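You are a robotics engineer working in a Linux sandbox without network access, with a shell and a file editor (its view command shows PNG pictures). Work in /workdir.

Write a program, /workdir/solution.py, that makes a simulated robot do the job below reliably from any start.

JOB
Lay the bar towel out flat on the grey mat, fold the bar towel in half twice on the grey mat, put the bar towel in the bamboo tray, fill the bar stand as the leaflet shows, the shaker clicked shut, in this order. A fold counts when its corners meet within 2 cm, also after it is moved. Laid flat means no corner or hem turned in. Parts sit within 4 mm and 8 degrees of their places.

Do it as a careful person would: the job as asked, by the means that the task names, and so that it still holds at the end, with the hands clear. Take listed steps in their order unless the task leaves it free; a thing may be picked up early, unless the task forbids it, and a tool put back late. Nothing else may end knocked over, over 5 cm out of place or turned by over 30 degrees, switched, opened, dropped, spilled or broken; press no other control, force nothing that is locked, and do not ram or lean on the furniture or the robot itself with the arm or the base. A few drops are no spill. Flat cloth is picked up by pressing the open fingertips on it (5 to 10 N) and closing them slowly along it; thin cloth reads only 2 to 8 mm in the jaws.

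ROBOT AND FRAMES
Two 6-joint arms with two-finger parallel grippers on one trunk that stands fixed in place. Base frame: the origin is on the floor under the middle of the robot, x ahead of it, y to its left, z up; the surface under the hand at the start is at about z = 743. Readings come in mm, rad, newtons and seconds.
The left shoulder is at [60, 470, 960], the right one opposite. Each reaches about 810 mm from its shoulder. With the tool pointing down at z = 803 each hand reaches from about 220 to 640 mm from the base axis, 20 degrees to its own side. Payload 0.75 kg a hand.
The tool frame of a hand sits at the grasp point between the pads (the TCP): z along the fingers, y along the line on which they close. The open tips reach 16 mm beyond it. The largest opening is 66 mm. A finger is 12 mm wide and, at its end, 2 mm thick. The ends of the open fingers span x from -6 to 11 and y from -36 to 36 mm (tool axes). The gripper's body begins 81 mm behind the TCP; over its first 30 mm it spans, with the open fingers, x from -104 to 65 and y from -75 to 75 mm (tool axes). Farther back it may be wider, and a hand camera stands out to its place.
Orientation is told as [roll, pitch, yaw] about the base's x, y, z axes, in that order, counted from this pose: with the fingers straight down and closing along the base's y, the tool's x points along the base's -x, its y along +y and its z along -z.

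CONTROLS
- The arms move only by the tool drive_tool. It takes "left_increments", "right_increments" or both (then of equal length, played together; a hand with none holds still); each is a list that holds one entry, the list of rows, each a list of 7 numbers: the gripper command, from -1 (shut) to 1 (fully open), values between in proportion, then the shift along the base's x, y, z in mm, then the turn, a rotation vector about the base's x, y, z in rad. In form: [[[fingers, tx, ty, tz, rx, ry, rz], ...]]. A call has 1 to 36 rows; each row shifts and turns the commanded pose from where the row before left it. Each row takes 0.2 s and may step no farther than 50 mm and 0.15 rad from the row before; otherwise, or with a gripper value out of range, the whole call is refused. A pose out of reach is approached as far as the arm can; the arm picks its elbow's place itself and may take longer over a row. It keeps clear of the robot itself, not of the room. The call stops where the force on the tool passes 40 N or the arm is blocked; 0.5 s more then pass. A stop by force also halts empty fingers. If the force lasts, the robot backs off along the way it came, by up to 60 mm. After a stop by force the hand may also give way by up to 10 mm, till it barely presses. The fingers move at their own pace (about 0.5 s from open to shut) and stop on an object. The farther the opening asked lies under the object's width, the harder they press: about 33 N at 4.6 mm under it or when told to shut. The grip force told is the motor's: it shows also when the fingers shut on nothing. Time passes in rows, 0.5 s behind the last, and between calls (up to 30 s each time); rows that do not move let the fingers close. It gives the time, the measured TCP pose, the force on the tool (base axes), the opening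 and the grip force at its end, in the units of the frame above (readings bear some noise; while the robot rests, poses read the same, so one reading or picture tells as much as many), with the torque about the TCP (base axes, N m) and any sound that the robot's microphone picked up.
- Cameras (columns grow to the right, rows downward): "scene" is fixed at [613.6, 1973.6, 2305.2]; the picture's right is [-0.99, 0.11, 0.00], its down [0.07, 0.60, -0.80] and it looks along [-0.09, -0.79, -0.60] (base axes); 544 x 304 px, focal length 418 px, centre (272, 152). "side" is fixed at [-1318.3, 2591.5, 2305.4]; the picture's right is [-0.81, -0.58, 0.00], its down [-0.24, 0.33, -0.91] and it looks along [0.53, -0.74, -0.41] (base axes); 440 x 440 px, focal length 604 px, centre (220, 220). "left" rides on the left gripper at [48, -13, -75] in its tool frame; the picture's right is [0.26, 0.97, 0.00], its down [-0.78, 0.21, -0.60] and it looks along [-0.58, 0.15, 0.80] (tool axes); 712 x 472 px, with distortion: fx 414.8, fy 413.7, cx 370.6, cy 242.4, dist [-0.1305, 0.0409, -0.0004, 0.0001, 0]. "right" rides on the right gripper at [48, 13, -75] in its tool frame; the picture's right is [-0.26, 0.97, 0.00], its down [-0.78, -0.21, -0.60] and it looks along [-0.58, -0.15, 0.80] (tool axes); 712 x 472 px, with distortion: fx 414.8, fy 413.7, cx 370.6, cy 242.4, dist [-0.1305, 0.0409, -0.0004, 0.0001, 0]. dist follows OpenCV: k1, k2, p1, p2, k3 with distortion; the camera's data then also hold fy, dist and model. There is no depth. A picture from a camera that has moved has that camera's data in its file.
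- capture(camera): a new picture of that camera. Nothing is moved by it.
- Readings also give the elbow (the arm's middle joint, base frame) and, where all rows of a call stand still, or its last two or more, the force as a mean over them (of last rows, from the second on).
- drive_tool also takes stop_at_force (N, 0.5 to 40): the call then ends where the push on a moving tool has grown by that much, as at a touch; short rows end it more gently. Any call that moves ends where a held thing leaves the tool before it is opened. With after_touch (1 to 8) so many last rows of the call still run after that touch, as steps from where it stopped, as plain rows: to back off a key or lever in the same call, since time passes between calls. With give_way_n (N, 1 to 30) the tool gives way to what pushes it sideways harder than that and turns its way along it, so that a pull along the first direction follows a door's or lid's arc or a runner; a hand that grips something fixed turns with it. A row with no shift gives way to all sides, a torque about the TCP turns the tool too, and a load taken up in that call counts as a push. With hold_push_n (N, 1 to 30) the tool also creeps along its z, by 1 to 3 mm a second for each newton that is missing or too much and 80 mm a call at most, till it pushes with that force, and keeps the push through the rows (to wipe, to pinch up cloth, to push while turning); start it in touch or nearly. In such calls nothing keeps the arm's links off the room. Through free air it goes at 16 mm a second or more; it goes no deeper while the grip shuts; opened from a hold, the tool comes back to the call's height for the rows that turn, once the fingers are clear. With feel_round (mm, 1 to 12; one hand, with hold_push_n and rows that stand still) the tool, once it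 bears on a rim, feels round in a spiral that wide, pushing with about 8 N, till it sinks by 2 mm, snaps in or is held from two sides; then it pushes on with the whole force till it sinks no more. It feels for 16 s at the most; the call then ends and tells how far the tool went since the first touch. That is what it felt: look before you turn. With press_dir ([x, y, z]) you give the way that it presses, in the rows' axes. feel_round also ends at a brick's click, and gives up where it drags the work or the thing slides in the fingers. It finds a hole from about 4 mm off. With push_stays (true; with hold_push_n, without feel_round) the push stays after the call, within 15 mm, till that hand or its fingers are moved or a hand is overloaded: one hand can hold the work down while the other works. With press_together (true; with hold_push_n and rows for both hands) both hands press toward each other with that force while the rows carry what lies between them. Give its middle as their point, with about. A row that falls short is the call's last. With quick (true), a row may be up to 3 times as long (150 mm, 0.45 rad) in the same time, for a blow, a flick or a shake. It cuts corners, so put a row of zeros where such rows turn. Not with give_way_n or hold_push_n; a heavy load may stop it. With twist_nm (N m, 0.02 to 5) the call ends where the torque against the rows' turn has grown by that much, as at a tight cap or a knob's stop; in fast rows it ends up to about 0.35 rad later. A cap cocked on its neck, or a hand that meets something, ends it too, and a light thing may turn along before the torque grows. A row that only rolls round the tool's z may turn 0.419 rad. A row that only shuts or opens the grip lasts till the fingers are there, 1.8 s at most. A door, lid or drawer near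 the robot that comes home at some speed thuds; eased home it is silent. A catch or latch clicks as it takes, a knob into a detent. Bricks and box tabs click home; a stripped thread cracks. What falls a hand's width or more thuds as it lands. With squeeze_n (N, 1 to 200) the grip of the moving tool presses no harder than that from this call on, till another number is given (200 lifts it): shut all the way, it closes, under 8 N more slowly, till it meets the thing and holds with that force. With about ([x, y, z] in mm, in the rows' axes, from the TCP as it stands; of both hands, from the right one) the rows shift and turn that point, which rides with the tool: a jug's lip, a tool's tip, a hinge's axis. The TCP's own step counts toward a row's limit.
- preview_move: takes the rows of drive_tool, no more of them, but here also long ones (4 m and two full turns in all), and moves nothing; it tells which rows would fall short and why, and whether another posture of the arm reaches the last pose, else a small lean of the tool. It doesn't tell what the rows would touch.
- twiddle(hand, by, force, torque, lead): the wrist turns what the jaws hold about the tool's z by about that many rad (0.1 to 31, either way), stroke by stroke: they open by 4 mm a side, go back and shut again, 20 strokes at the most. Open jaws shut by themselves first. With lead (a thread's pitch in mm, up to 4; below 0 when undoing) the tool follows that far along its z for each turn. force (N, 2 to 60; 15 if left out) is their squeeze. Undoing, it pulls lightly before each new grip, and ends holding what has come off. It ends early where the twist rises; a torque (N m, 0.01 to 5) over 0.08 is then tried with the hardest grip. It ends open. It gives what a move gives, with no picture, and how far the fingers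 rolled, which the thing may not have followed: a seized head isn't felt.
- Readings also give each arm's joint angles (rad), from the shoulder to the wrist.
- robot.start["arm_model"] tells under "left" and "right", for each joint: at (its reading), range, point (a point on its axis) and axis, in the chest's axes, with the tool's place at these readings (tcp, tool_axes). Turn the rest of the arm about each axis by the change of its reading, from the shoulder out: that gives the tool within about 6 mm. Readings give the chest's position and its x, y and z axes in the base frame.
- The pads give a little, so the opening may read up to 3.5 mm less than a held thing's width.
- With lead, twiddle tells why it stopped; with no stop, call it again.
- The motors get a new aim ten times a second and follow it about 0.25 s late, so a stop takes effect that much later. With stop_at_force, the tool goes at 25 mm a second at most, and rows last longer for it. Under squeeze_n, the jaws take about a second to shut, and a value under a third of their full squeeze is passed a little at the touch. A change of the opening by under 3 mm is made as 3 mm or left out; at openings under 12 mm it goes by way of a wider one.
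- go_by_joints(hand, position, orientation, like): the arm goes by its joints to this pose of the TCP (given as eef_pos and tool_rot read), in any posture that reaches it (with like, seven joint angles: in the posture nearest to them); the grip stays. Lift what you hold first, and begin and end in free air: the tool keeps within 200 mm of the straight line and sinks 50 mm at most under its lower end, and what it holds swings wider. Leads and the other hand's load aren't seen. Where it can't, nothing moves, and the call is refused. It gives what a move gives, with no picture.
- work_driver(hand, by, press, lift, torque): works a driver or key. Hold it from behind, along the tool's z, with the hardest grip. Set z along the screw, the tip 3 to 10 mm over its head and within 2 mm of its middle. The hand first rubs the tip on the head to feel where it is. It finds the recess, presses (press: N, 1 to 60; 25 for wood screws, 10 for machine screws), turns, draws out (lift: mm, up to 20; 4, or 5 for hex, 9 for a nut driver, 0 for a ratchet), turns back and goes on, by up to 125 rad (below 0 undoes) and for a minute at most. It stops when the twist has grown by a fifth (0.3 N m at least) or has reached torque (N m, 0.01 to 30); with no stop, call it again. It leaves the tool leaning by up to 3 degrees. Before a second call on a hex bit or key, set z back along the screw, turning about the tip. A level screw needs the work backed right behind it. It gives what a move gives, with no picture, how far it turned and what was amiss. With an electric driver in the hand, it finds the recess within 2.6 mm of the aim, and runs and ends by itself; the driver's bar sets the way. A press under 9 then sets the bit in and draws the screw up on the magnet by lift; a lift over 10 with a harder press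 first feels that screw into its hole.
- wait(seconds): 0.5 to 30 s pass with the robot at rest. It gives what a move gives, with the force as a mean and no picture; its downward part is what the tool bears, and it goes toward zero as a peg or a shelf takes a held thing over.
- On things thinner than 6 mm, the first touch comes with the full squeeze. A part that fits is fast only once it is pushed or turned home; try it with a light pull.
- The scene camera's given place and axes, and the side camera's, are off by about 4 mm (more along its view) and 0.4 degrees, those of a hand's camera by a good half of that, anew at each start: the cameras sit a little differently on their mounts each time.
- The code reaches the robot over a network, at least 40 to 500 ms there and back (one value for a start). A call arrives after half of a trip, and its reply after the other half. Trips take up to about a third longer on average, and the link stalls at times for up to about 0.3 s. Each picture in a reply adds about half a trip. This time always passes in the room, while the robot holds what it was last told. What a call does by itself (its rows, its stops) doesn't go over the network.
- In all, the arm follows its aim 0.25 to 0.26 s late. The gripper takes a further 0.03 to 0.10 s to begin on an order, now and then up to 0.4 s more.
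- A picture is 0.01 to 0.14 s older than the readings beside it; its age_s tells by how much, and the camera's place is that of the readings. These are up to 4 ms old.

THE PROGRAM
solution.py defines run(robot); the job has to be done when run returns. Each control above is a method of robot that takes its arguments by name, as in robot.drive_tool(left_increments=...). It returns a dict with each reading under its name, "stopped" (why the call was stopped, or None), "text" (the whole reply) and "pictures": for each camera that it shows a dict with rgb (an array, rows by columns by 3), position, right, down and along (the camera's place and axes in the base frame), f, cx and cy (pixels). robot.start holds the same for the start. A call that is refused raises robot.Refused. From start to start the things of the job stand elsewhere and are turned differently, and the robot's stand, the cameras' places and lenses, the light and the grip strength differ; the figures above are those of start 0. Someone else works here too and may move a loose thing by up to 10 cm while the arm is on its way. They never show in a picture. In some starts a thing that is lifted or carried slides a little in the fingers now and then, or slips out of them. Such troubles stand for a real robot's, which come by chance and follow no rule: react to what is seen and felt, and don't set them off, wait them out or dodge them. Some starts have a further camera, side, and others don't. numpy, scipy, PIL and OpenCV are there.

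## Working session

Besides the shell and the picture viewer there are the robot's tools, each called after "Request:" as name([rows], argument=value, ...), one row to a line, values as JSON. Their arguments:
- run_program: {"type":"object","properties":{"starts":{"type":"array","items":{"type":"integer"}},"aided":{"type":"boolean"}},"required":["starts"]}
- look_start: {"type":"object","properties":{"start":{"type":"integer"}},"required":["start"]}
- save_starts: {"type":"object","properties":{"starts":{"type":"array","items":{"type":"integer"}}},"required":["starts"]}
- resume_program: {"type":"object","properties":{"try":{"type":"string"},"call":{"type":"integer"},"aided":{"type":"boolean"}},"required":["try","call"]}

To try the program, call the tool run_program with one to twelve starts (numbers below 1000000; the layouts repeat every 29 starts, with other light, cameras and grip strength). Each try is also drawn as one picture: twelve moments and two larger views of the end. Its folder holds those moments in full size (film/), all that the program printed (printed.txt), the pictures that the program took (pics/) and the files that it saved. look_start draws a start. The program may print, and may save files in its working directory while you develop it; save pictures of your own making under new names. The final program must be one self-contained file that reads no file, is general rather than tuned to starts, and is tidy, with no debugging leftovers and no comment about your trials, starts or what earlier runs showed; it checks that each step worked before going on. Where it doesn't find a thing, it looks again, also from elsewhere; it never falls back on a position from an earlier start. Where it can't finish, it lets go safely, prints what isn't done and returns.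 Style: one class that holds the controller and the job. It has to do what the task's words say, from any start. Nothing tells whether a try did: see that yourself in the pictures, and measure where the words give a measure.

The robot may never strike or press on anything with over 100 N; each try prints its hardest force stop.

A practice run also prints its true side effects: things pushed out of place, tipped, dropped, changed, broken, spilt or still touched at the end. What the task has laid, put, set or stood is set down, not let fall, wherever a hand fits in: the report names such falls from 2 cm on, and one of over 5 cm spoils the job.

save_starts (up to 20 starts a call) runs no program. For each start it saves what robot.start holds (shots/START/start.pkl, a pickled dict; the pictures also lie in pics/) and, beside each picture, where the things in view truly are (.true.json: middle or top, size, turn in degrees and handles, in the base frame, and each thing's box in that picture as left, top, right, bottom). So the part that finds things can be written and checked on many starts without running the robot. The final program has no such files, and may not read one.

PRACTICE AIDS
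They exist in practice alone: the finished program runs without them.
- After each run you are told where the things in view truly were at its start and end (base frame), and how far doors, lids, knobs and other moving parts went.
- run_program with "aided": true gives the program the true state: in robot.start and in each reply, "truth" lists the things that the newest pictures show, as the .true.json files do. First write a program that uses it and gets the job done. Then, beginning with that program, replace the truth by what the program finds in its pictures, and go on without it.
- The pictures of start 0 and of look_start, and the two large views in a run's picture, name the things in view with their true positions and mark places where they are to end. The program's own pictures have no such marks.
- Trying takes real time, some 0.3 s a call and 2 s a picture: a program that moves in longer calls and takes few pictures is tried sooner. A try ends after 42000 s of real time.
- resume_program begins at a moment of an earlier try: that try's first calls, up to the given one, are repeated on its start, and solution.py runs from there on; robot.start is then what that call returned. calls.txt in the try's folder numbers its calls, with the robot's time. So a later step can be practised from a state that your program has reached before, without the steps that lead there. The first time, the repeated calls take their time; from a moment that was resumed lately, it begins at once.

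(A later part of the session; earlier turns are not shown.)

```bash
cd /workdir && cat src/00_head.py src/05_funcs.py src/10_arm.py
```

```text
"""Fold the bar towel into its tray, then fill the bar stand as the leaflet shows.

Lengths are in mm and angles in rad. A pose is a pair (position, rotation matrix) in the base frame.
"""
from contextlib import suppress

import cv2
import numpy as np
from scipy import ndimage
from scipy.optimize import least_squares
from scipy.spatial.transform import Rotation

HANDS = ("left", "right")
SIDE = {"left": 1, "right": -1}
OTHER = {"left": "right", "right": "left"}
UP = np.array([0.0, 0.0, 1.0])
FINGERS_DOWN = np.diag([-1.0, 1.0, -1.0])

JOINTS = [0, 1, 3, 4, 5, 6]
# How far each joint trails its command: by friction, and for each N m of load by more friction and by yielding.
JOINT_PLAY = np.array([2.7, 7.0, 2.0, 2.6, 4.2, 2.4]) * 1e-3
LOAD_PLAY = 1.8e-3
JOINT_GIVE = np.array([8.0, 4.5, 5.5, 12.0, 12.0, 0.0]) * 1e-3
# Expected size of an arm's errors: joint zeros, bending per N m of its own weight, shift of its foot.
ARM_ERROR = np.r_[np.radians([1, 1, 1, 3, 3, 3]), np.radians([0.01, 0.1, 0.2, 0.3, 0.6, 0.3]), 6, 3, 2]
# The front and the top of the beam that bears the arms.
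BEAM_X, BEAM_Z = 170.0, 850.0

FULL_OPENING = 66.0
TIP = np.array([3.5, 0.0, 15.7])
PAD = np.array([3.0, 0.0, 8.0])
# Straight edges of a finger in the tool frame; y counts outward from the pad.
FINGER_EDGES = np.array([[[7.0, 0.0, 15.65], [0.0, 0.0, 15.69]],
                         [[-2.91, 0.32, 12.0], [-12.57, 2.97, -15.0]],
                         [[8.78, 3.97, 12.0], [13.31, 13.18, -10.0]]])

TABLE_Z = 740.0
MAT_Z = 743.0
MAT_HALF = np.array([170.0, 220.0])
CLOTH_Z = MAT_Z + 1
TRAY_Z = 746.0
TRAY_RIM_Z = 762.0
TRAY_HALF = np.array([101.5, 126.5])
CHART_ORIGIN = np.array([160.0, -720.0, 0.0])
CHART_SIZE = (720, 1400)

TOWEL_HALF = np.array([137.0, 187.0])
# How far the outermost stripes lie from the two long hems.
STRIPE_MARGINS = (15.3, 23.3)
SPREAD_TRIES = 9
TOWEL_TRIES = 4
PINCH_FORCE = 5.5
PINCH_DEPTH = 32.0
FLAT_CORNER = 0.55
HEM_INSET = 16.0
HEM_BITE = 26.0
CLOTH_GAP = 0.25
PLEAT = 52.0
STRIP_BITE = 28.0
STRIP_MIDDLE = 68.0
BACK_BITE = 22.0
BACK_THICK = 14.0
BACK_ROLL = -0.3
EDGE_ROLL = 0.35

# Outlines of the round bar parts: pairs of height and radius, from the foot up.
PROFILES = {name: np.array(profile, float) for name, profile in {
    "tin": [(0, 24.5), (75, 27.6), (100, 27.7)],
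    "dome": [(0, 26.5), (7.9, 26.5), (8, 28.8), (18, 28.8), (26, 26), (32, 20), (36, 12.6), (48.5, 12)],
    "cap": [(0, 16.8), (20, 16.8), (23, 14.8)],
    "jigger": [(0, 17.5), (35, 9), (39, 9), (74, 17.2)],
    "bottle": [(0, 14), (3, 15.4), (55, 15.5), (67, 7.5), (72.9, 7.5), (73, 9.3), (90, 9.3)],
    "muddler": [(0, 12.5), (30, 13), (72, 8), (84, 8), (107, 11), (114, 11), (123, 8.6), (125, 5)]}.items()}
# The stand's holes: distance along it from its middle, and radius.
HOLES = {"tin": (-74.7, 27.1), "jigger": (-8.2, 19.6), "bottle": (43.9, 17.2), "muddler": (89.3, 14.6)}
STAND_HALF = np.array([110.0, 40.0])
STAND_Z = 770.0
OVER_BAR_Z = 940.0
GOOD_FIT = 0.5
TOUCH_FORCE = 6.0
LABEL_DEGREES = 125
# For each part, in the leaflet's order: the height at which it is gripped, and how deep it sinks into its seat.
GRIPS = {"tin": (94, 22), "dome": (45, 8), "cap": (15, 13.5), "jigger": (69, 22), "bottle": (81, 22), "muddler": (111, 22)}
SITS_ON = {"dome": "tin", "cap": "dome"}


class Trouble(Exception):
    """A step of the job cannot be carried out."""


def norm(v):
    return np.linalg.norm(v, axis=-1)


def unit(v):
    v = np.asarray(v, float)
    return v / np.maximum(np.linalg.norm(v, axis=-1, keepdims=True), 1e-12)


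def turn(vector):
    return Rotation.from_rotvec(vector).as_matrix()


def turn_vector(matrix):
    return Rotation.from_matrix(matrix).as_rotvec()


def wrap(angle):
    return (angle + np.pi) % (2 * np.pi) - np.pi


def bearing(v):
    return np.arctan2(v[1], v[0])


def compass(angle):
    return np.stack([np.cos(angle), np.sin(angle), np.zeros_like(angle)], axis=-1)


def at_height(point, z):
    return np.array([point[0], point[1], z], float)


def attitude(heading, lean=0.0, spin=0.0):
    """Tool rotation with the fingers swung by lean from straight down toward heading, then spun about them."""
    return turn(heading * UP) @ turn([0.0, -lean, 0.0]) @ FINGERS_DOWN @ turn(-spin * UP)


def increments(poses):
    """Rows of shift and turn that lead through poses."""
    return np.array([np.r_[b[0] - a[0], turn_vector(b[1] @ a[1].T)] for a, b in zip(poses, poses[1:])])


def pressing(force):
    """The options of a move during which the tool presses down."""
    return {"hold_push_n": force, "press_dir": [0, 0, -1]}


def sample(image, pixels):
    """Interpolated values of a one-channel image at (column, row) places of any shape."""
    return ndimage.map_coordinates(image, [pixels[..., 1], pixels[..., 0]], order=1, mode="nearest")


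def soften(residuals, scale):
    """Residuals under a Cauchy loss, so that outliers weigh little in a least-squares fit."""
    return np.sign(residuals) * scale * np.sqrt(np.log1p((residuals / scale) ** 2))


def correlation(a, b):
    return unit((a - a.mean()).ravel()) @ unit((b - b.mean()).ravel())


def lens_rays(view, pixels):
    """Rays through pixels, in the camera's axes."""
    pixels = np.asarray(pixels, float).reshape(-1, 1, 2)
    if not len(pixels):
        return np.zeros((0, 3))
    matrix = np.array([[view["f"], 0, view["cx"]], [0, view["fy"], view["cy"]], [0, 0, 1]])
    flat = cv2.undistortPointsIter(pixels, matrix, np.asarray(view["dist"]), None, None, (3, 20, 1e-6))
    return np.c_[flat.reshape(-1, 2), np.ones(len(pixels))]


def rays(view, pixels):
    return unit(lens_rays(view, pixels) @ view["axes"].T)


def on_level(view, pixels, z):
    """Where the rays through pixels meet the level plane at height z."""
    ray = rays(view, pixels)
    return view["eye"] + ray * ((z - view["eye"][2]) / np.minimum(ray[:, 2], -1e-3))[:, None]


def project(view, points):
    """Pixels of points; those behind the camera or far beside its view land well outside the picture."""
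    local = (np.asarray(points, float) - view["eye"]) @ view["axes"]
    flat = np.clip(local[..., :2] / np.maximum(local[..., 2:], 1e-3), -3, 3)
    x, y = flat[..., 0], flat[..., 1]
    k1, k2, p1, p2, k3 = view["dist"]
    r2 = x * x + y * y
    radial = 1 + r2 * (k1 + r2 * (k2 + r2 * k3))
    u = x * radial + 2 * p1 * x * y + p2 * (r2 + 2 * x * x)
    v = y * radial + p1 * (r2 + 2 * y * y) + 2 * p2 * x * y
    return np.stack([view["f"] * u + view["cx"], view["fy"] * v + view["cy"]], axis=-1)


def in_picture(view, pixels, margin=4):
    size = np.array(view["rgb"].shape[1::-1])
    return ((pixels >= margin) & (pixels < size - margin)).all(axis=-1)


def meet(origins, directions):
    """The point nearest to several rays, and its largest distance from them."""
    across = np.eye(3) - np.einsum("ni,nj->nij", directions, directions)
    point = np.linalg.lstsq(across.sum(0), np.einsum("nij,nj->i", across, origins), rcond=None)[0]
    return point, norm(np.einsum("nij,nj->ni", across, point - np.asarray(origins))).max()


def disc(radius):
    return cv2.getStructuringElement(cv2.MORPH_ELLIPSE, (2 * radius + 1, 2 * radius + 1))


def grow(mask, radius):
    """Dilate a mask, or erode it for a negative radius."""
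    change = cv2.dilate if radius > 0 else cv2.erode
    return change(mask.astype(np.uint8), disc(abs(radius))) > 0


def magenta(rgb):
    """How far a colour lies from green: high for the towel, near zero for greys, low for wood, lowest for gold."""
    image = np.log(cv2.GaussianBlur(rgb.astype(np.float32), (0, 0), 0.8) + 15)
    return image[..., 0] + image[..., 2] - 2 * image[..., 1]


def chart(view, image, z):
    """A picture redrawn on the level plane at height z, indexed by x and y in mm from CHART_ORIGIN."""
    x, y = np.mgrid[:CHART_SIZE[0] // 4, :CHART_SIZE[1] // 4] * 4 + 1.5
    pixels = project(view, np.dstack([x, y, np.full(x.shape, z)]) + CHART_ORIGIN).astype(np.float32)
    return cv2.remap(image.astype(np.float32), cv2.resize(pixels, CHART_SIZE[::-1]), None, cv2.INTER_LINEAR)


def on_chart(image, points):
    return sample(image.astype(np.float32, copy=False), (np.asarray(points) - CHART_ORIGIN)[..., 1::-1])


def chart_points(cells, z):
    return np.c_[cells, np.full(len(cells), z)] + CHART_ORIGIN


def largest_patch(mask):
    labels, count = ndimage.label(mask)
    return labels == 1 + np.bincount(labels.ravel())[1:].argmax() if count else mask


def fit_line(points):
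    """Middle and direction (from the first point toward the last) of a line through points, and their scatter."""
    middle = points.mean(0)
    _, spread, axes = np.linalg.svd(points - middle, full_matrices=False)
    return middle, axes[0] * np.sign(axes[0] @ (points[-1] - points[0]) + 1e-9), spread[1] / np.sqrt(len(points))


def outline(mask, z):
    """Points 1 mm apart, anticlockwise around a patch of the chart."""
    contour = max(cv2.findContours(mask.astype(np.uint8), cv2.RETR_EXTERNAL, cv2.CHAIN_APPROX_NONE)[0], key=len)
    cells = ndimage.gaussian_filter1d(contour[:, 0, ::-1].astype(float), 1.5, axis=0, mode="wrap")
    length = np.r_[0, np.cumsum(norm(np.diff(cells, axis=0)))]
    return chart_points(np.column_stack([np.interp(np.arange(length[-1]), length, column) for column in cells.T]), z)


def rectangle(points):
    """Middle, axes (nearest to the base's) and size of a patch that is about rectangular."""
    angle = np.radians(cv2.minAreaRect(points[:, :2].astype(np.float32))[2])
    axes = turn(wrap(4 * angle) / 4 * UP)
    low, high = np.percentile(points @ axes, [2, 98], axis=0)
    return axes @ (low + high) / 2, axes, (high - low)[:2] / 0.96


def depth_in(profile, points):
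    """How far points lie inside a round part, given in the part's own axes; negative outside."""
    heights, radii = profile.T
    inward = np.interp(points[..., 2], heights, radii) - norm(points[..., :2])
    level = np.minimum(points[..., 2] - heights[0], heights[-1] - points[..., 2])
    return np.where(np.maximum(inward, level) < 0, -np.hypot(inward, level), np.minimum(inward, level))


def hidden_by(profile, eye, points, behind=False):
    """Whether a round part lies on the lines of sight before points, or also behind them; all in the part's axes."""
    way = unit(points - eye)
    size = profile[-1, 0] / 2 + 20
    lengths = (way @ (profile[-1, 0] / 2 * UP - eye))[:, None] + np.linspace(-size, size, 50)
    inside = depth_in(profile, eye + lengths[..., None] * way[:, None]) > 0.3
    return (inside & (behind | (lengths < norm(points - eye)[:, None]))).any(1)


def ring(height, radius):
    """Points about 4 mm apart on a level circle, and its tangents there."""
    angles = np.linspace(0, 2 * np.pi, int(1.6 * radius), endpoint=False)
    return radius * compass(angles) + height * UP, compass(angles + np.pi / 2)


def silhouette(profile, eye):
    """Points and tangents of a round part's outline and top rim as seen from an eye, in the part's axes."""
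    pieces = [ring(*vertex) for vertex in profile[::-1]]
    for (z0, r0), (z1, r1) in zip(profile, profile[1:]):
        cosine = (r0 + (r1 - r0) / (z1 - z0) * (eye[2] - z0)) / norm(eye[:2])
        for way in (1, -1) if abs(cosine) < 1 else ():
            out = compass(bearing(eye) + way * np.arccos(cosine))
            line = np.linspace(r0 * out + z0 * UP, r1 * out + z1 * UP, int((z1 - z0) / 5) + 2)
            pieces.append((line, np.tile(unit(line[1] - line[0]), (len(line), 1))))
    points, tangents = map(np.concatenate, zip(*pieces))
    keep = ~hidden_by(profile, eye, points, True) | (points[:, 2] == min(profile[-1, 0], eye[2]))
    return points[keep], tangents[keep]


def hand_shape(opening):
    """Points on the fingers and on the front faces of the gripper's body and cameras, in the tool frame."""
    points = []
    for z in np.linspace(-81, 16, 15):
        low, high, thick = (np.interp(z, [-55, -12, 16], ends) for ends in ([-30, -12, -2], [30, 14, 9], [22, 13, 3]))
        points += [(x, side * (opening / 2 + y), z) for x in np.linspace(low, high, 5) for y in (1.6 - z / 10, thick)
                   for side in (1, -1)]
    for low, high, half, z in ((-28, 28, 75, -81), (35, 68, 35, -72), (-110, -40, 25, -100)):
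        points += [(x, y, z) for x in np.linspace(low, high, 6) for y in np.linspace(-half, half, half // 6 + 1)]
    return np.array(points)


def placed(pose, points):
    return pose[0] + points @ pose[1].T


def raised(pose, height):
    return pose[0] + height * UP, pose[1]


def lowest_tip(lean):
    """The point in the tool frame with which leaning fingers touch a level surface."""
    return TIP + [np.clip(25 * lean, -5, 5), 0, 0]


def edge_openings(bite):
    return np.r_[[bite + 11] * 6, np.arange(bite + 4, 5, -7), 0, 0]


def edge_pose(point, inward, rotation, thickness, opening):
    """A pose with the inner fingertip at a point on cloth of some thickness, and the outer one down on the mat."""
    roll = min(thickness / max(opening, 14), EDGE_ROLL)
    rolled = turn(roll * np.cross(inward, UP)) @ rotation
    tip = at_height(point, MAT_Z) + max(opening, 10) / 2 * (roll * UP - inward)
    return tip - rolled @ lowest_tip(-rotation[2, 0]), rolled


def grip_pose(name, foot, heading, lean):
    rotation = attitude(heading, lean)
    return foot + GRIPS[name][0] * UP - rotation @ PAD, rotation


def grip_width(name):
    return 2 * np.interp(GRIPS[name][0] + 3, *PROFILES[name].T)


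class Bartender:
    """Controls the two arms and does the job."""

    def __init__(self, robot):
        self.robot = robot
        self.now = robot.start
        self.arm = {hand: self.read_arm(robot.start, hand) for hand in HANDS}
        self.error = {hand: np.zeros(len(ARM_ERROR)) for hand in HANDS}
        self.slack = {hand: np.zeros(6) for hand in HANDS}
        self.opening = {hand: FULL_OPENING for hand in HANDS}
        self.mount = {hand: self.read_mount(robot.start, hand) for hand in HANDS}
        self.finger_shadow = {}
        self.mat = None
        self.mat_yaw = 0.0
        self.dice = np.random.default_rng(0)
        self.inset = {}
        self.parts = {}
        self.stand = None
        self.seated = []
        self.held = None
        self.clicks = 0
        #INIT

    # ------------------------------------------------------------------ kinematics

    @staticmethod
    def read_arm(start, hand):
        model = start["arm_model"][hand]
        chest = np.array(start["chest position"])
        return {"at": np.array(model["at"])[JOINTS], "range": np.array(model["range"])[JOINTS],
                "points": np.array(model["point"])[JOINTS] + chest, "axes": unit(np.array(model["axis"])[JOINTS]),
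                "tcp": np.array(model["tcp"]) + chest,
                "tool": Rotation.from_matrix(np.array(model["tool_axes"]).T).as_matrix()}

    @staticmethod
    def read_pose(reply, hand):
        rotation = Rotation.from_euler("xyz", reply[hand + "_tool_rot"]).as_matrix() @ FINGERS_DOWN
        return np.array(reply[hand + "_eef_pos"], float), rotation

    def read_mount(self, start, hand):
        picture = start["pictures"][hand]
        position, rotation = self.read_pose(start, hand)
        axes = Rotation.from_matrix(np.c_[picture["right"], picture["down"], picture["along"]]).as_matrix()
        return rotation.T @ (picture["position"] - position), rotation.T @ axes

    def chain(self, hand, joints):
        """The arm as its motors tell it: TCP, tool rotation, and a point and the axis of each joint."""
        arm = self.arm[hand]
        steps = turn(arm["axes"] * (joints - arm["at"])[:, None])
        rotation, shift = np.eye(3), np.zeros(3)
        points, axes = np.empty((6, 3)), np.empty((6, 3))
        for i, step in enumerate(steps):
            points[i] = rotation @ arm["points"][i] + shift
            axes[i] = rotation @ arm["axes"][i]
            rotation = rotation @ step
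            shift = points[i] - rotation @ arm["points"][i]
        return rotation @ arm["tcp"] + shift, rotation @ arm["tool"], points, axes

    def weight_torque(self, hand, joints):
        _, rotation, points, axes = self.chain(hand, joints)
        centres = np.array([points[1:3].mean(0), points[[2, 4]].mean(0), points[4] + rotation @ [10, 0, 80]])
        borne = np.array([0.8, 0.7, 0.8]) * (np.arange(6)[:, None] <= [1, 2, 5])
        lever = borne @ centres - borne.sum(1)[:, None] * points
        return 9.81e-3 * (lever[:, 0] * axes[:, 1] - lever[:, 1] * axes[:, 0])

    def invert(self, hand, pose, joints):
        """Refine joint angles at which the chain nearly takes a pose."""
        for _ in range(2):
            position, rotation, points, axes = self.chain(hand, joints)
            miss = np.r_[(pose[0] - position) / 300, turn_vector(pose[1] @ rotation.T)]
            jacobian = np.c_[np.cross(axes, position - points) / 300, axes]
            joints = joints + np.linalg.solve(jacobian @ jacobian.T + 2e-3 * np.eye(6), jacobian @ miss)
        return joints

    def joints(self, hand):
        return self.invert(hand, self.read_pose(self.now, hand), np.array(self.now[hand + "_joint angles"])[JOINTS])

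    def true_pose(self, hand, joints, error=None, torque=None):
        error = self.error[hand] if error is None else error
        torque = self.weight_torque(hand, joints) if torque is None else torque
        position, rotation, _, _ = self.chain(hand, joints + error[:6] + error[6:12] * torque)
        return position + error[12:], rotation

    def pose(self, hand):
        return self.true_pose(hand, self.joints(hand))

    def tip(self, hand):
        position, rotation = self.pose(hand)
        return position + rotation @ TIP

    def shoulder(self, hand):
        return self.arm[hand]["points"][1]

    def outward(self, hand, point):
        """Heading from a hand's shoulder to a point."""
        return bearing(np.asarray(point)[:2] - self.shoulder(hand)[:2])

    def posture(self, hand, pose, near=None):
        """Closed-form joint angles with the elbow up, and the forearm rolled least or nearest to given angles."""
        arm = self.arm[hand]
        shoulder, elbow, wrist = arm["points"][[1, 2, 4]]
        upper, lower = norm(elbow - shoulder), norm(wrist - elbow)

        def arm_angles(span):
            length = norm(span)
            lift = np.arccos((upper ** 2 + length ** 2 - lower ** 2) / (2 * upper * length))
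            bend = np.arccos((length ** 2 - upper ** 2 - lower ** 2) / (2 * upper * lower))
            return np.array([arm["axes"][0, 2] * bearing(span), np.arccos(span[2] / length) - lift, bend])

        span = pose[0] - norm(arm["tcp"] - wrist) * pose[1][:, 2] - shoulder
        if not 130 < norm(span) < upper + lower - (7 if near is None else 2):
            return None
        joints = np.r_[arm["at"][:3] + arm_angles(span) - arm_angles(wrist - shoulder), 0, 0, 0]
        _, rotation, _, axes = self.chain(hand, joints)
        frame = np.c_[axes[3], axes[4], np.cross(axes[3], axes[4])]
        m = frame.T @ pose[1] @ rotation.T @ frame
        roll, pitch, spin = np.arctan2(m[1, 0], -m[2, 0]), np.arccos(min(m[0, 0], 1)), np.arctan2(m[0, 1], m[0, 2])
        if abs(wrap(roll - (0 if near is None else near[3]))) > np.pi / 2:
            roll, pitch, spin = wrap(roll + np.pi), -pitch, wrap(spin + np.pi)
        joints[3:] = roll, pitch, spin * np.sign(axes[3] @ axes[5])
        return joints

    def reach(self, hand, pose, near=None):
        """Joint readings at which the hand truly takes a pose, or None if it cannot with ease."""
        error = self.error[hand]
        joints = self.posture(hand, (pose[0] - error[12:], pose[1]), near)
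        low, high = (self.arm[hand]["range"] + [0.1, -0.1]).T
        if joints is None or (joints < low).any() or (joints > high).any():
            return None
        exact = self.invert(hand, (pose[0] - error[12:], pose[1]), joints)
        return exact - error[:6] - error[6:12] * self.weight_torque(hand, exact)

    def aloft(self, hand, point, rotation=None):
        """A pose at a point in the air, tipped outward no more than it takes to get there."""
        point = np.asarray(point, float)
        outward = self.outward(hand, point)
        for tilt in np.arange(0.0, 1.3, 0.05):
            tipped = turn(tilt * compass(outward - np.pi / 2)) @ (attitude(outward) if rotation is None else rotation)
            if self.reach(hand, (point + 8 * unit(point - self.shoulder(hand)), tipped)) is not None:
                break
        return point, tipped

    # ------------------------------------------------------------------ motion

    def gap(self, hand):
        return self.now[hand + "_finger_gap"]

    def force(self, hand):
        return np.array(self.now.get(hand + "_mean force", self.now[hand + "_contact_force"]))

    def drive(self, steps, openings=None, **options):
        """Send rows of (shift, turn) for one or both hands. Tells why they were stopped, if they were."""
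        rows, before = {}, {hand: self.joints(hand) for hand in steps}
        for hand, step in steps.items():
            wanted = np.broadcast_to((openings or {}).get(hand, self.opening[hand]), len(step))
            rows[hand] = np.c_[np.clip(wanted / FULL_OPENING * 2 - 1, -1, 1), step]
            self.opening[hand] = float(wanted[-1])
        for first in range(0, max(map(len, rows.values())), 36):
            batch = {hand + "_increments": [row[first:first + 36].tolist()] for hand, row in rows.items()}
            self.now = self.robot.drive_tool(**batch, **options)
            self.clicks += any(sound in str(self.now.get("heard")) for sound in ("snap", "click"))
            if self.now["stopped"]:
                break
        for hand, joints in before.items():
            moved = self.joints(hand) - joints
            self.slack[hand] = np.where(np.abs(moved) > 0.008, np.sign(moved), self.slack[hand])
        return self.now["stopped"]

    def aim_of(self, hand, joints, slack):
        """The commanded pose that holds the joints there, against their friction and the arm's weight."""
        torque = self.weight_torque(hand, joints)
        return self.chain(hand, joints + slack * (JOINT_PLAY + LOAD_PLAY * np.abs(torque)) - JOINT_GIVE * torque)[:2]

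    def follow(self, tracks, **options):
        """Lead the joints through equally long lists of angles, taking up their play on the way."""
        steps, slack = {}, dict(self.slack)
        for hand, track in tracks.items():
            last = self.joints(hand)
            aims = [self.aim_of(hand, last, slack[hand])]
            for joints in track:
                slack[hand] = np.clip(slack[hand] + (joints - last) * 4 / JOINT_PLAY, -1, 1)
                aims.append(self.aim_of(hand, joints, slack[hand]))
                last = joints
            steps[hand] = increments(aims)
        sizes = [np.maximum(norm(step[:, :3]) / 49, norm(step[:, 3:]) / 0.147) for step in steps.values()]
        pieces = np.max(sizes, axis=0).astype(int) + 1
        stopped = self.drive({hand: np.repeat(step / pieces[:, None], pieces, axis=0) for hand, step in steps.items()},
                             **options)
        self.slack = slack
        return stopped

    def glide(self, paths, step=35.0, **options):
        """Move hands in straight lines through equally long lists of poses, by about step each row."""
        last = {hand: self.pose(hand) for hand in paths}
        tracks = {hand: [self.joints(hand)] for hand in paths}
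        for poses in zip(*paths.values()):
            legs = {hand: (pose[0] - last[hand][0], turn_vector(pose[1] @ last[hand][1].T))
                    for hand, pose in zip(paths, poses)}
            count = int(max(max(norm(shift) / step, norm(spin) / max(0.13, step / 330)) for shift, spin in legs.values())) + 1
            for hand, (shift, spin) in legs.items():
                for part in np.arange(1, count + 1) / count:
                    pose = last[hand][0] + part * shift, turn(part * spin) @ last[hand][1]
                    joints = self.reach(hand, pose, tracks[hand][-1])
                    if joints is None and part < 1:
                        nearer = pose[0] + 12 * unit(self.shoulder(hand) - pose[0])
                        joints = self.reach(hand, (nearer, pose[1]), tracks[hand][-1])
                    if joints is None:
                        raise Trouble(f"the {hand} hand cannot reach {np.round(pose[0])}")
                    tracks[hand].append(joints)
            last = dict(zip(paths, poses))
        return self.follow({hand: track[1:] for hand, track in tracks.items()}, **options)

    def swing(self, goals, **options):
        """Move hands through free air by evenly turning their joints."""
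        ends, count = {}, 1
        for hand, pose in goals.items():
            ends[hand] = self.reach(hand, pose)
            if ends[hand] is None:
                raise Trouble(f"the {hand} hand cannot reach {np.round(pose[0])}")
            count = max(count, int(np.abs(ends[hand] - self.joints(hand)).max() / 0.14) + 1,
                        int(norm(pose[0] - self.pose(hand)[0]) / 40) + 1)
        return self.follow({hand: np.linspace(self.joints(hand), end, count + 1)[1:] for hand, end in ends.items()},
                           **options)

    def settle(self, goals, within=1.5, tries=3):
        """Correct what the soft joints left undone."""
        for _ in range(tries):
            off = {hand: [pose] for hand, pose in goals.items() if norm(self.pose(hand)[0] - pose[0]) > within}
            if not off:
                return
            self.glide(off)

    def shift(self, hands, offset, **options):
        poses = {hand: self.pose(hand) for hand in hands}
        return self.glide({hand: [(pose[0] + offset, pose[1])] for hand, pose in poses.items()}, **options)

    def set_fingers(self, hands, opening, rows):
        for _ in range(2):
            ramps = {hand: np.linspace(self.gap(hand), opening, rows + 1)[1:] for hand in hands}
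            if not self.drive({hand: np.zeros((rows, 6)) for hand in hands}, ramps):
                return

    def pause(self, seconds):
        self.now = self.robot.wait(seconds=seconds)
```

```bash
cd /workdir && cat src/40_towel.py | head -420
```

```text
    # ------------------------------------------------------------------ handling cloth

    def ground(self, point):
        """Height of cloth that lies at a place."""
        return CLOTH_Z if (np.abs(point - self.mat)[:2] < MAT_HALF + 10).all() else TABLE_Z + 1

    def first_clear(self, hand, choices, rises):
        """The first of several lists of poses that is in reach, also some way up and down, and has room."""
        best, most, shape = None, -np.inf, hand_shape(FULL_OPENING)
        for poses in choices:
            if all(self.reach(hand, raised(pose, rise)) is not None for pose in poses for rise in rises):
                room = min(self.room(placed(pose, shape)) for pose in poses)
                if room > 12:
                    return poses
                if room > most + 1:
                    best, most = poses, room
        if most < 0:
            raise Trouble(f"the {hand} hand cannot get at the towel")
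        return best

    def touch_pose(self, hand, point, heading):
        """Both fingertips level at a point, closing across heading or nearly so."""
        choices = sorted((2 * abs(skew) + 0.7 * abs(lean) + 1.5 * back, heading + skew + np.pi * back, lean)
                         for skew in np.linspace(-0.6, 0.6, 7) for lean in np.linspace(-0.5, 0.7, 25) for back in (0, 1))
        return self.first_clear(hand, ([(point - attitude(way, lean) @ lowest_tip(lean), attitude(way, lean))]
                                       for _, way, lean in choices), (-10, 70))[0]

    def pair(self, middle, half, roll=0.0):
        """Poses that face each other with the fingertips on either side of a point, tipped as far as need be."""
        poses = {}
        for hand in HANDS:
            axis = unit([-SIDE[hand], -np.clip((middle[2] - CLOTH_Z - 20) / 40, 0, 2), 0])
            rotations = [turn(tilt * axis) @ turn([0, -roll, 0]) @ attitude(-SIDE[hand] * np.pi / 2, 0.1)
                         for tilt in sorted(np.arange(-0.4, 1.5, 0.05), key=abs)]
            tip = middle + [0, SIDE[hand] * half, 0]
            poses[hand] = self.first_clear(hand, [[(tip - rotation @ TIP, rotation)] for rotation in rotations], (-5, 12))[0]
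        return poses

    def span(self):
        return norm(self.tip("left") - self.tip("right"))

    def check_hold(self, hands):
        if self.now["stopped"]:
            self.set_fingers(hands, 0, 1)
        for hand in hands:
            if self.gap(hand) < CLOTH_GAP:
                raise Trouble(f"the towel is not in the {hand} hand")

    def come_down(self, goals, opening):
        """Bring the fingertips from above to just over the cloth."""
        self.opening.update({hand: opening for hand in goals})
        self.swing({hand: raised(pose, 70) for hand, pose in goals.items()})
        for rise in (14, 4):
            self.glide({hand: [raised(pose, rise)] for hand, pose in goals.items()}, 30)

    def rise(self, hands, height):
        count = int(height / 20) + 1
        self.drive(dict.fromkeys(hands, np.tile([0, 0, height / count, 0, 0, 0], (count, 1))))

    def close_on_cloth(self, steps, openings):
        """Press the fingertips down, close them slowly along the cloth and lift it a little."""
        if self.drive(steps, dict.fromkeys(steps, openings), **pressing(PINCH_FORCE)):
            self.set_fingers(steps, 0, 3)
        self.rise(steps, 30)
        self.say('pinch', {h: self.gap(h) for h in steps})  #DBG

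    def pinch(self, goals, opening=PLEAT):
        """Gather a pleat of the uppermost layer."""
        self.come_down(goals, opening)
        ramp = np.r_[[opening] * 4, np.arange(opening - 10, 2, -10), 0, 0]
        self.close_on_cloth(dict.fromkeys(goals, np.zeros((len(ramp), 6))), ramp)

    def edge_path(self, hand, edge, inward, thickness, bite):
        """Poses for a grip at an edge: while the fingers close, one holds the cloth down and the other scrapes it up."""
        along = np.cross(inward, UP)
        heading = bearing(along * (along @ (edge - self.shoulder(hand))))
        return self.first_clear(hand, (
            [edge_pose(edge + bite * inward, inward, attitude(heading, lean), thickness, opening)
             for opening in edge_openings(bite)]
            for lean in sorted(np.linspace(-0.4, 0.8, 25), key=abs)), (-10, 70))

    def take_edge(self, hand, path, bite):
        openings = edge_openings(bite)
        self.come_down({hand: path[0]}, openings[0])
        self.close_on_cloth({hand: increments(path)}, openings[1:])

    def carry(self, stations, step=30.0):
        """Lead the hands that hold the towel through a list of poses by hand."""
        stopped = self.glide({hand: [poses[hand] for poses in stations] for hand in stations[0]}, step)
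        self.check_hold(stations[0])
        if stopped:
            raise Trouble("the hands were stopped while they carried the towel")

    def tauten(self, middle, half):
        """Lift the towel to a place and part the hands, but not against taut cloth. Tells half of their distance."""
        self.carry([self.pair(middle, min(self.span() / 2, half) - 12)])
        stopped = self.glide({hand: [pose] for hand, pose in self.pair(middle, half).items()}, stop_at_force=18)
        self.check_hold(HANDS)
        self.say('taut', self.span(), 2 * half, bool(stopped), self.force('left'), self.force('right'))  #DBG
        return min(half, self.span() / 2 + (0 if stopped else 4))

    def let_go(self, hands):
        """Open the fingers, but wide only once they have left the cloth."""
        self.set_fingers(hands, 20, 2)
        rows = np.tile([0, 0, 14, 0, 0, 0], (5, 1))
        self.drive(dict.fromkeys(hands, rows), dict.fromkeys(hands, [20, 20, 24, 45, FULL_OPENING]))

    def leave_towel(self):
        """Lower the towel onto the table if a hand still has it, let go, and bring both hands to rest."""
        holding = [hand for hand in HANDS if self.opening[hand] == 0 and self.gap(hand) >= CLOTH_GAP]
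        for hand in sorted(HANDS, key=lambda hand: hand in holding):
            if hand in holding[-1:]:
                if self.tip(hand)[2] > CLOTH_Z + 130:
                    self.trail(hand)
                self.shift([hand], min(0, TRAY_RIM_Z + 20 - self.tip(hand)[2]) * UP)
            self.let_go([hand])
            self.swing({hand: self.resting_pose(hand)})

    # ------------------------------------------------------------------ spreading the towel

    def corner_pose(self, hand, corner):
        point = corner["point"] + PINCH_DEPTH * corner["inward"]
        return self.touch_pose(hand, at_height(point, self.ground(point)), bearing(corner["inward"]))

    def take_corner(self, hand, corner):
        """Take a flat corner by the edge of its long hem, which leaves no pleat, and any other across its tip."""
        for attempt in range(4):
            corner, path = corner | self.inspect_corner(hand, corner["point"]), None
            self.say('take', hand, round(corner['score'], 2))  #DBG
            if corner["score"] > FLAT_CORNER - 0.1 and attempt < 3:
                with suppress(Trouble):
                    path = self.edge_path(hand, corner["point"] + HEM_INSET * corner["long"], corner["short"], 2.0, HEM_BITE)
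            if path:
                self.take_edge(hand, path, HEM_BITE)
            else:
                self.pinch({hand: self.corner_pose(hand, corner)}, FULL_OPENING)
            self.inset[hand] = HEM_INSET if path else 1.4 * PINCH_DEPTH
            if self.gap(hand) > CLOTH_GAP:
                return
            self.let_go([hand])
        raise Trouble(f"the {hand} hand does not get hold of the towel")

    def take_side(self, hand, towel, corner, axis, inset, thickness, bite):
        """Take the lying towel by a side that runs along one of its axes, at some distance from a corner (two signs).

        Tells where that side was taken.
        """
        sides = -towel["axes"].T[:2] * np.array(corner)[:, None]
        for _ in range(3):
            edge = self.find_edge(hand, towel["middle"] - towel["size"] / 2 @ sides, sides[axis], sides[1 - axis], inset)
            self.take_edge(hand, self.edge_path(hand, edge, sides[1 - axis], thickness, bite), bite)
            if self.gap(hand) > CLOTH_GAP:
                return edge
            self.let_go([hand])
        raise Trouble(f"the {hand} hand does not get hold of the towel")

    def take_any_corner(self, view):
        """Pick the towel up with the right hand where its outline looks most like one of its corners."""
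        def merit(corner):
            return corner["score"] + norm(corner["point"] - view["middle"]) / 400 + self.dice.uniform(0, 0.1)

        self.swing({"left": self.resting_pose("left")})
        middle = {"point": view["middle"], "inward": -compass(self.outward("right", view["middle"]))}
        for corner in sorted(view["corners"], key=merit, reverse=True) + [middle]:
            try:
                pose = self.corner_pose("right", corner)
            except Trouble:
                continue
            self.say('any corner', corner.get('score'))  #DBG
            self.pinch({"right": pose}, FULL_OPENING)
            return self.check_hold(["right"])
        raise Trouble("the towel is out of reach")

    def trail(self, hand, twist=0.0):
        """Let the towel hang from one hand, then draw it over the mat so that its far end lies stretched out."""
        x, first = self.towel_place()[0] - 35, -SIDE[hand] * 125
        last = 110 if hand == "left" else -335
        position = self.pose(hand)[0]
        rotation = attitude(SIDE[hand] * (twist - np.pi / 2))
        self.swing({hand: self.aloft(hand, [min(position[0], 540), position[1], 1130], rotation)})
        for point, step in (([x, first, 1200], 45), ([x, first + 0.72 * (last - first), 880], 30), ([x, last, 845], 25)):
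            self.glide({hand: [self.aloft(hand, place, rotation) for place in np.linspace(self.pose(hand)[0], point, 4)[1:]]}, step)

    def hold_diagonal(self):
        """Trail the towel by a corner, and take the corner at its far end with the left hand.

        Tells whether the long hem of that corner runs away from the robot (1) or toward it (-1).
        """
        self.take_any_corner(self.find_towel())
        for twist in (0.1, -0.2, 0.4):
            self.swing({"left": self.resting_pose("left")})
            self.trail("right", twist)
            self.check_hold(["right"])
            held = self.tip("right")
            view = self.see_towel(self.look_at("left", at_height(held + [0, 310, 0], CLOTH_Z), -1.4))
            end = max(view["corners"], key=lambda c: c["point"][1] + 25 * c["score"], default={"point": held})
            self.say('end len', norm(end["point"] - held), 'score', end.get('score')); self.tw()  #DBG
            if norm(end["point"] - held) < 1.5 * norm(TOWEL_HALF):
                raise Trouble("the towel was not taken by a corner")
            if end["score"] > FLAT_CORNER:
                slant = np.cross(end["long"], end["short"])[2]
                break
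            slant = self.stripe_direction(view, end["point"], 120)[:2].prod()
        self.take_corner("left", end)
        return 1 if slant < 0 else -1

    def hold_long_hem(self, way):
        """Lay the towel down doubled along its diagonal; the right hand then changes over to the upper flap's corner."""
        place = np.array([self.towel_place()[0], min(self.mat[1] - 40, -50), CLOTH_Z])
        half = self.tauten(place + 310 * UP, 186)
        wipes = ((70, 240), (-50, 120), (-130, 110), (-140, 280), (-140, 230), (20, 70), (120, 32))
        self.carry([self.pair(place + [-way * x, 0, z], half) for x, z in wipes])
        self.let_go(["right"])
        held = at_height(self.tip("left"), CLOTH_Z)
        view = self.see_towel(self.look_at("right", held + [way * 150, -270, 0], 1.3, 400))

        def merit(corner):
            hem = held - corner["point"]
            return corner["score"] + unit(hem) @ corner["long"] / 2 - abs(norm(hem) - 2 * TOWEL_HALF[1] + 25) / 50

        self.say('flap', way, np.array([merit(c) for c in view["corners"]])); self.tw(); self.mark('W')  #DBG
        if max(map(merit, view["corners"]), default=-1) <= -1:
            raise Trouble("the corner of the towel's upper flap is hidden")
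        self.take_corner("right", max(view["corners"], key=merit))

    def towel_place(self):
        """Where the flat towel's middle belongs: on the mat, toward where the arms reach best and away from the bar."""
        best = [414, min([-25] + [foot[1] - 280 for foot in self.parts.values()])]
        return at_height(np.clip(best, self.mat[:2] - 18, self.mat[:2] + 14), CLOTH_Z)

    def lay_out(self):
        """Let the towel hang from a long hem and draw it onto the mat, toward the robot."""
        left, right = (self.inset[hand] for hand in HANDS)
        place = self.towel_place() + [0, (right - left) / 2, 0]
        half = self.tauten(place + [40, 0, 320], TOWEL_HALF[1] - (left + right) / 2 - 1)
        far = min(195, 615 - place[0])
        stations = ((far, 305, 0, 0), (far - 10, 265, 0, 0), (55, 160, 1, 0.1), (-45, 77, 3, 0.2), (-108, 30, 4, 0.15), (-136, 8, 4, 0.1))
        self.carry([self.pair(place + [x, 0, z], half + stretch, roll) for x, z, stretch, roll in stations], 22)
        self.say('down', self.span(), self.tip('left') - place, self.tip('right') - place, self.force('left'), self.force('right'))  #DBG
        self.let_go(HANDS)

    def take_hem(self, towel, hems):
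        """Take the laid towel by the long hem whose corners lie better, past whatever is turned in at its ends."""
        def merit(way):
            lack = max(2 * TOWEL_HALF[1] - norm(hems[way]["left"]["point"] - hems[way]["right"]["point"]), 10)
            return sum(np.clip(corner["score"], 0.2, 0.72) for corner in hems[way].values()) - lack / 100

        way = max((1, -1), key=merit)
        for hand in HANDS:
            self.inset[hand] = HEM_INSET + (36 if hems[way][hand]["score"] < FLAT_CORNER - 0.1 else 0)
            self.say('hem', way, hand, self.inset[hand])  #DBG
            self.take_side(hand, towel, (way, SIDE[hand]), 1, self.inset[hand], 2.0, HEM_BITE)

    def spread_towel(self):
        """Lay the towel out flat on the mat, however it lies now. Tells how it lies then."""
        lays = 0
        for _ in range(SPREAD_TRIES):
            try:
                towel = self.survey_mat()
                hems = self.inspect_hems(towel) if towel and len(towel["points"]) > 2.4 * TOWEL_HALF.prod() else None
                if hems and self.lies_flat(towel, hems):
                    self.mark('flat')  #DBG
                    return towel
                lays = lays + 1 if hems and lays < 5 else 0
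                if lays:
                    self.take_hem(towel, hems)
                else:
                    self.hold_long_hem(self.hold_diagonal())
                self.lay_out()
                self.mark('laid')  #DBG
            except Trouble as trouble:
                self.say('Trouble:', trouble)  #DBG
                lays += 2
                self.leave_towel()
        raise Trouble("the towel does not lie flat")

    # ------------------------------------------------------------------ folding

    def fold_lengthwise(self, towel):
        """Lift the flat towel by both ends of its middle line, so that its halves fall together, and lay it down."""
        half, along = TOWEL_HALF[1] - 18, towel["axes"][:, 1]
        self.pinch({hand: self.touch_pose(hand, towel["middle"] + SIDE[hand] * half * along, bearing(-SIDE[hand] * along))
                    for hand in HANDS}, PLEAT)
        place = self.towel_place()
        self.carry([self.pair(place + [x, 0, z], half) for x, z in ((0, 170), (60, 135), (-10, 60), (-70, 20), (-100, 6))], 20)
        self.let_go(HANDS)
        self.mark('f1')  #DBG
        return self.check_fold(self.survey_mat(), [TOWEL_HALF[0] - 2, 2 * TOWEL_HALF[1]])

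    def rolled(self, tip, roll, yaw=0.0):
        """The right hand, closing along y, with its fingers swung to the left by roll, or more if it takes more."""
        rotations = (turn(yaw * UP) @ turn([roll + more, 0, 0]) @ attitude(0.0, lean)
                     for more in np.arange(0.0, 1.5, 0.05) for lean in (0.0, 0.1, 0.2))
        return self.first_clear("right", ([(tip - rotation @ TIP, rotation)] for rotation in rotations), (-8, 10))[0]

    def lead_edge(self, stations, yaw=0.0, step=20.0):
        self.carry([{"right": self.rolled(np.asarray(tip, float), roll, yaw)} for tip, roll in stations], step)

    def take_both_layers(self, towel):
        """Lift the right end of the strip, and try again as long as its lower layer stays behind on the mat."""
        inward = towel["axes"][:, 1]
        for thickness in (3.2, 2.2, 4.2, 3.2):
            edge = self.take_side("right", towel, (-1, -1), 0, STRIP_MIDDLE, thickness, STRIP_BITE)
            self.shift(["right"], 10 * inward + 55 * UP, step=15)
            behind = edge + np.mgrid[-40:41:5, 6:18:2, :1].reshape(3, -1).T @ towel["axes"].T
            left = on_chart(self.see_towel(self.look("right"))["towel"], behind).mean()
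            self.say('layers', self.gap('right'), left); self.tw()  #DBG
            if left < 0.5 and self.gap("right") > CLOTH_GAP:
                return
            self.shift(["right"], at_height(edge + 12 * inward, CLOTH_Z + 10) - self.tip("right"), step=15)
            self.let_go(["right"])
        raise Trouble("the right hand does not get both layers of the towel")

    def fold_across(self, towel):
        """Take the strip by its right end, draw it well into that hand's reach, and turn the end over onto the other."""
        self.swing({"left": self.resting_pose("left")})
        self.take_both_layers(towel)
        start = at_height([self.tip("right")[0], self.mat[1] + 15 - 2 * TOWEL_HALF[1], 0], CLOTH_Z + 45)
        self.lead_edge([(at_height(self.tip("right") - [0, 40, 0], CLOTH_Z + 45), EDGE_ROLL), (start, EDGE_ROLL)])
        corner = at_height(start + [-STRIP_MIDDLE, 2 * TOWEL_HALF[1] - 30, 0], CLOTH_Z)
        end = self.find_edge("left", corner, compass(0.0), compass(-np.pi / 2), STRIP_MIDDLE) - [0, STRIP_BITE, 0]
        self.say('left end', end - self.mat); self.tw()  #DBG
        self.swing({"left": self.resting_pose("left")})
        arc = ((0.12, 90), (0.35, 120), (0.6, 110), (0.85, 65), (0.97, 30), (1, 16))
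        self.lead_edge([(at_height(start + part * (end - start), CLOTH_Z + z), EDGE_ROLL - 0.8 * part) for part, z in arc])
        self.say('flipped', self.tip('right') - end, self.gap('right')); self.tw()  #DBG
        self.set_fingers(["right"], 18, 2)
        self.glide({"right": [self.rolled(end + [0, y, z], EDGE_ROLL - 0.8) for y, z in ((15, 24), (35, 45), (35, 90))]}, 12)
        self.mark('f2')  #DBG
        return self.check_fold(self.survey_mat(), TOWEL_HALF - [2, 3])

    def draw_into_tray(self, towel):
        """Take the folded towel by its back and draw it over the rim, so low that its layers stay together."""
        self.swing({"left": self.resting_pose("left")})
        tray, yaw = self.find_tray()
        inward = compass(yaw - np.pi / 2)
        self.take_side("right", towel, (-1, -1), 0, STRIP_MIDDLE, BACK_THICK, BACK_BITE)
        self.tw()  #DBG
        end = tray + 80 * inward
        tips = (at_height(self.tip("right") - [0, 10, 0], TRAY_RIM_Z + 22), at_height(tray - 90 * inward, TRAY_RIM_Z + 22),
                end - 20 * inward + 23 * UP, end + 6 * UP)
        self.lead_edge([(tip, BACK_ROLL) for tip in tips], yaw, 15)
        self.drive({"right": np.tile([0, -3, 1, 0, 0, 0], (4, 1))}, {"right": [12, 20, 28, 36]})
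        self.rise(["right"], 60)
        self.mark('tray')  #DBG
        tray, yaw = self.find_tray()
        towel = self.check_fold(self.survey_tray(tray), TOWEL_HALF - [2, 3])
        if (np.abs((towel["points"] - tray) @ turn(yaw * UP))[:, :2] > TRAY_HALF + 4).any():
            raise Trouble("the towel lies on the tray's rim")

    def put_towel_away(self):
        """Spread the towel, fold it twice and put it in the tray; if a step fails, begin anew."""
        for _ in range(TOWEL_TRIES):
            try:
                return self.draw_into_tray(self.fold_across(self.fold_lengthwise(self.spread_towel())))
            except Trouble as trouble:
                self.say('Trouble (towel):', trouble)  #DBG
                reason = trouble
                self.leave_towel()
        raise reason
```

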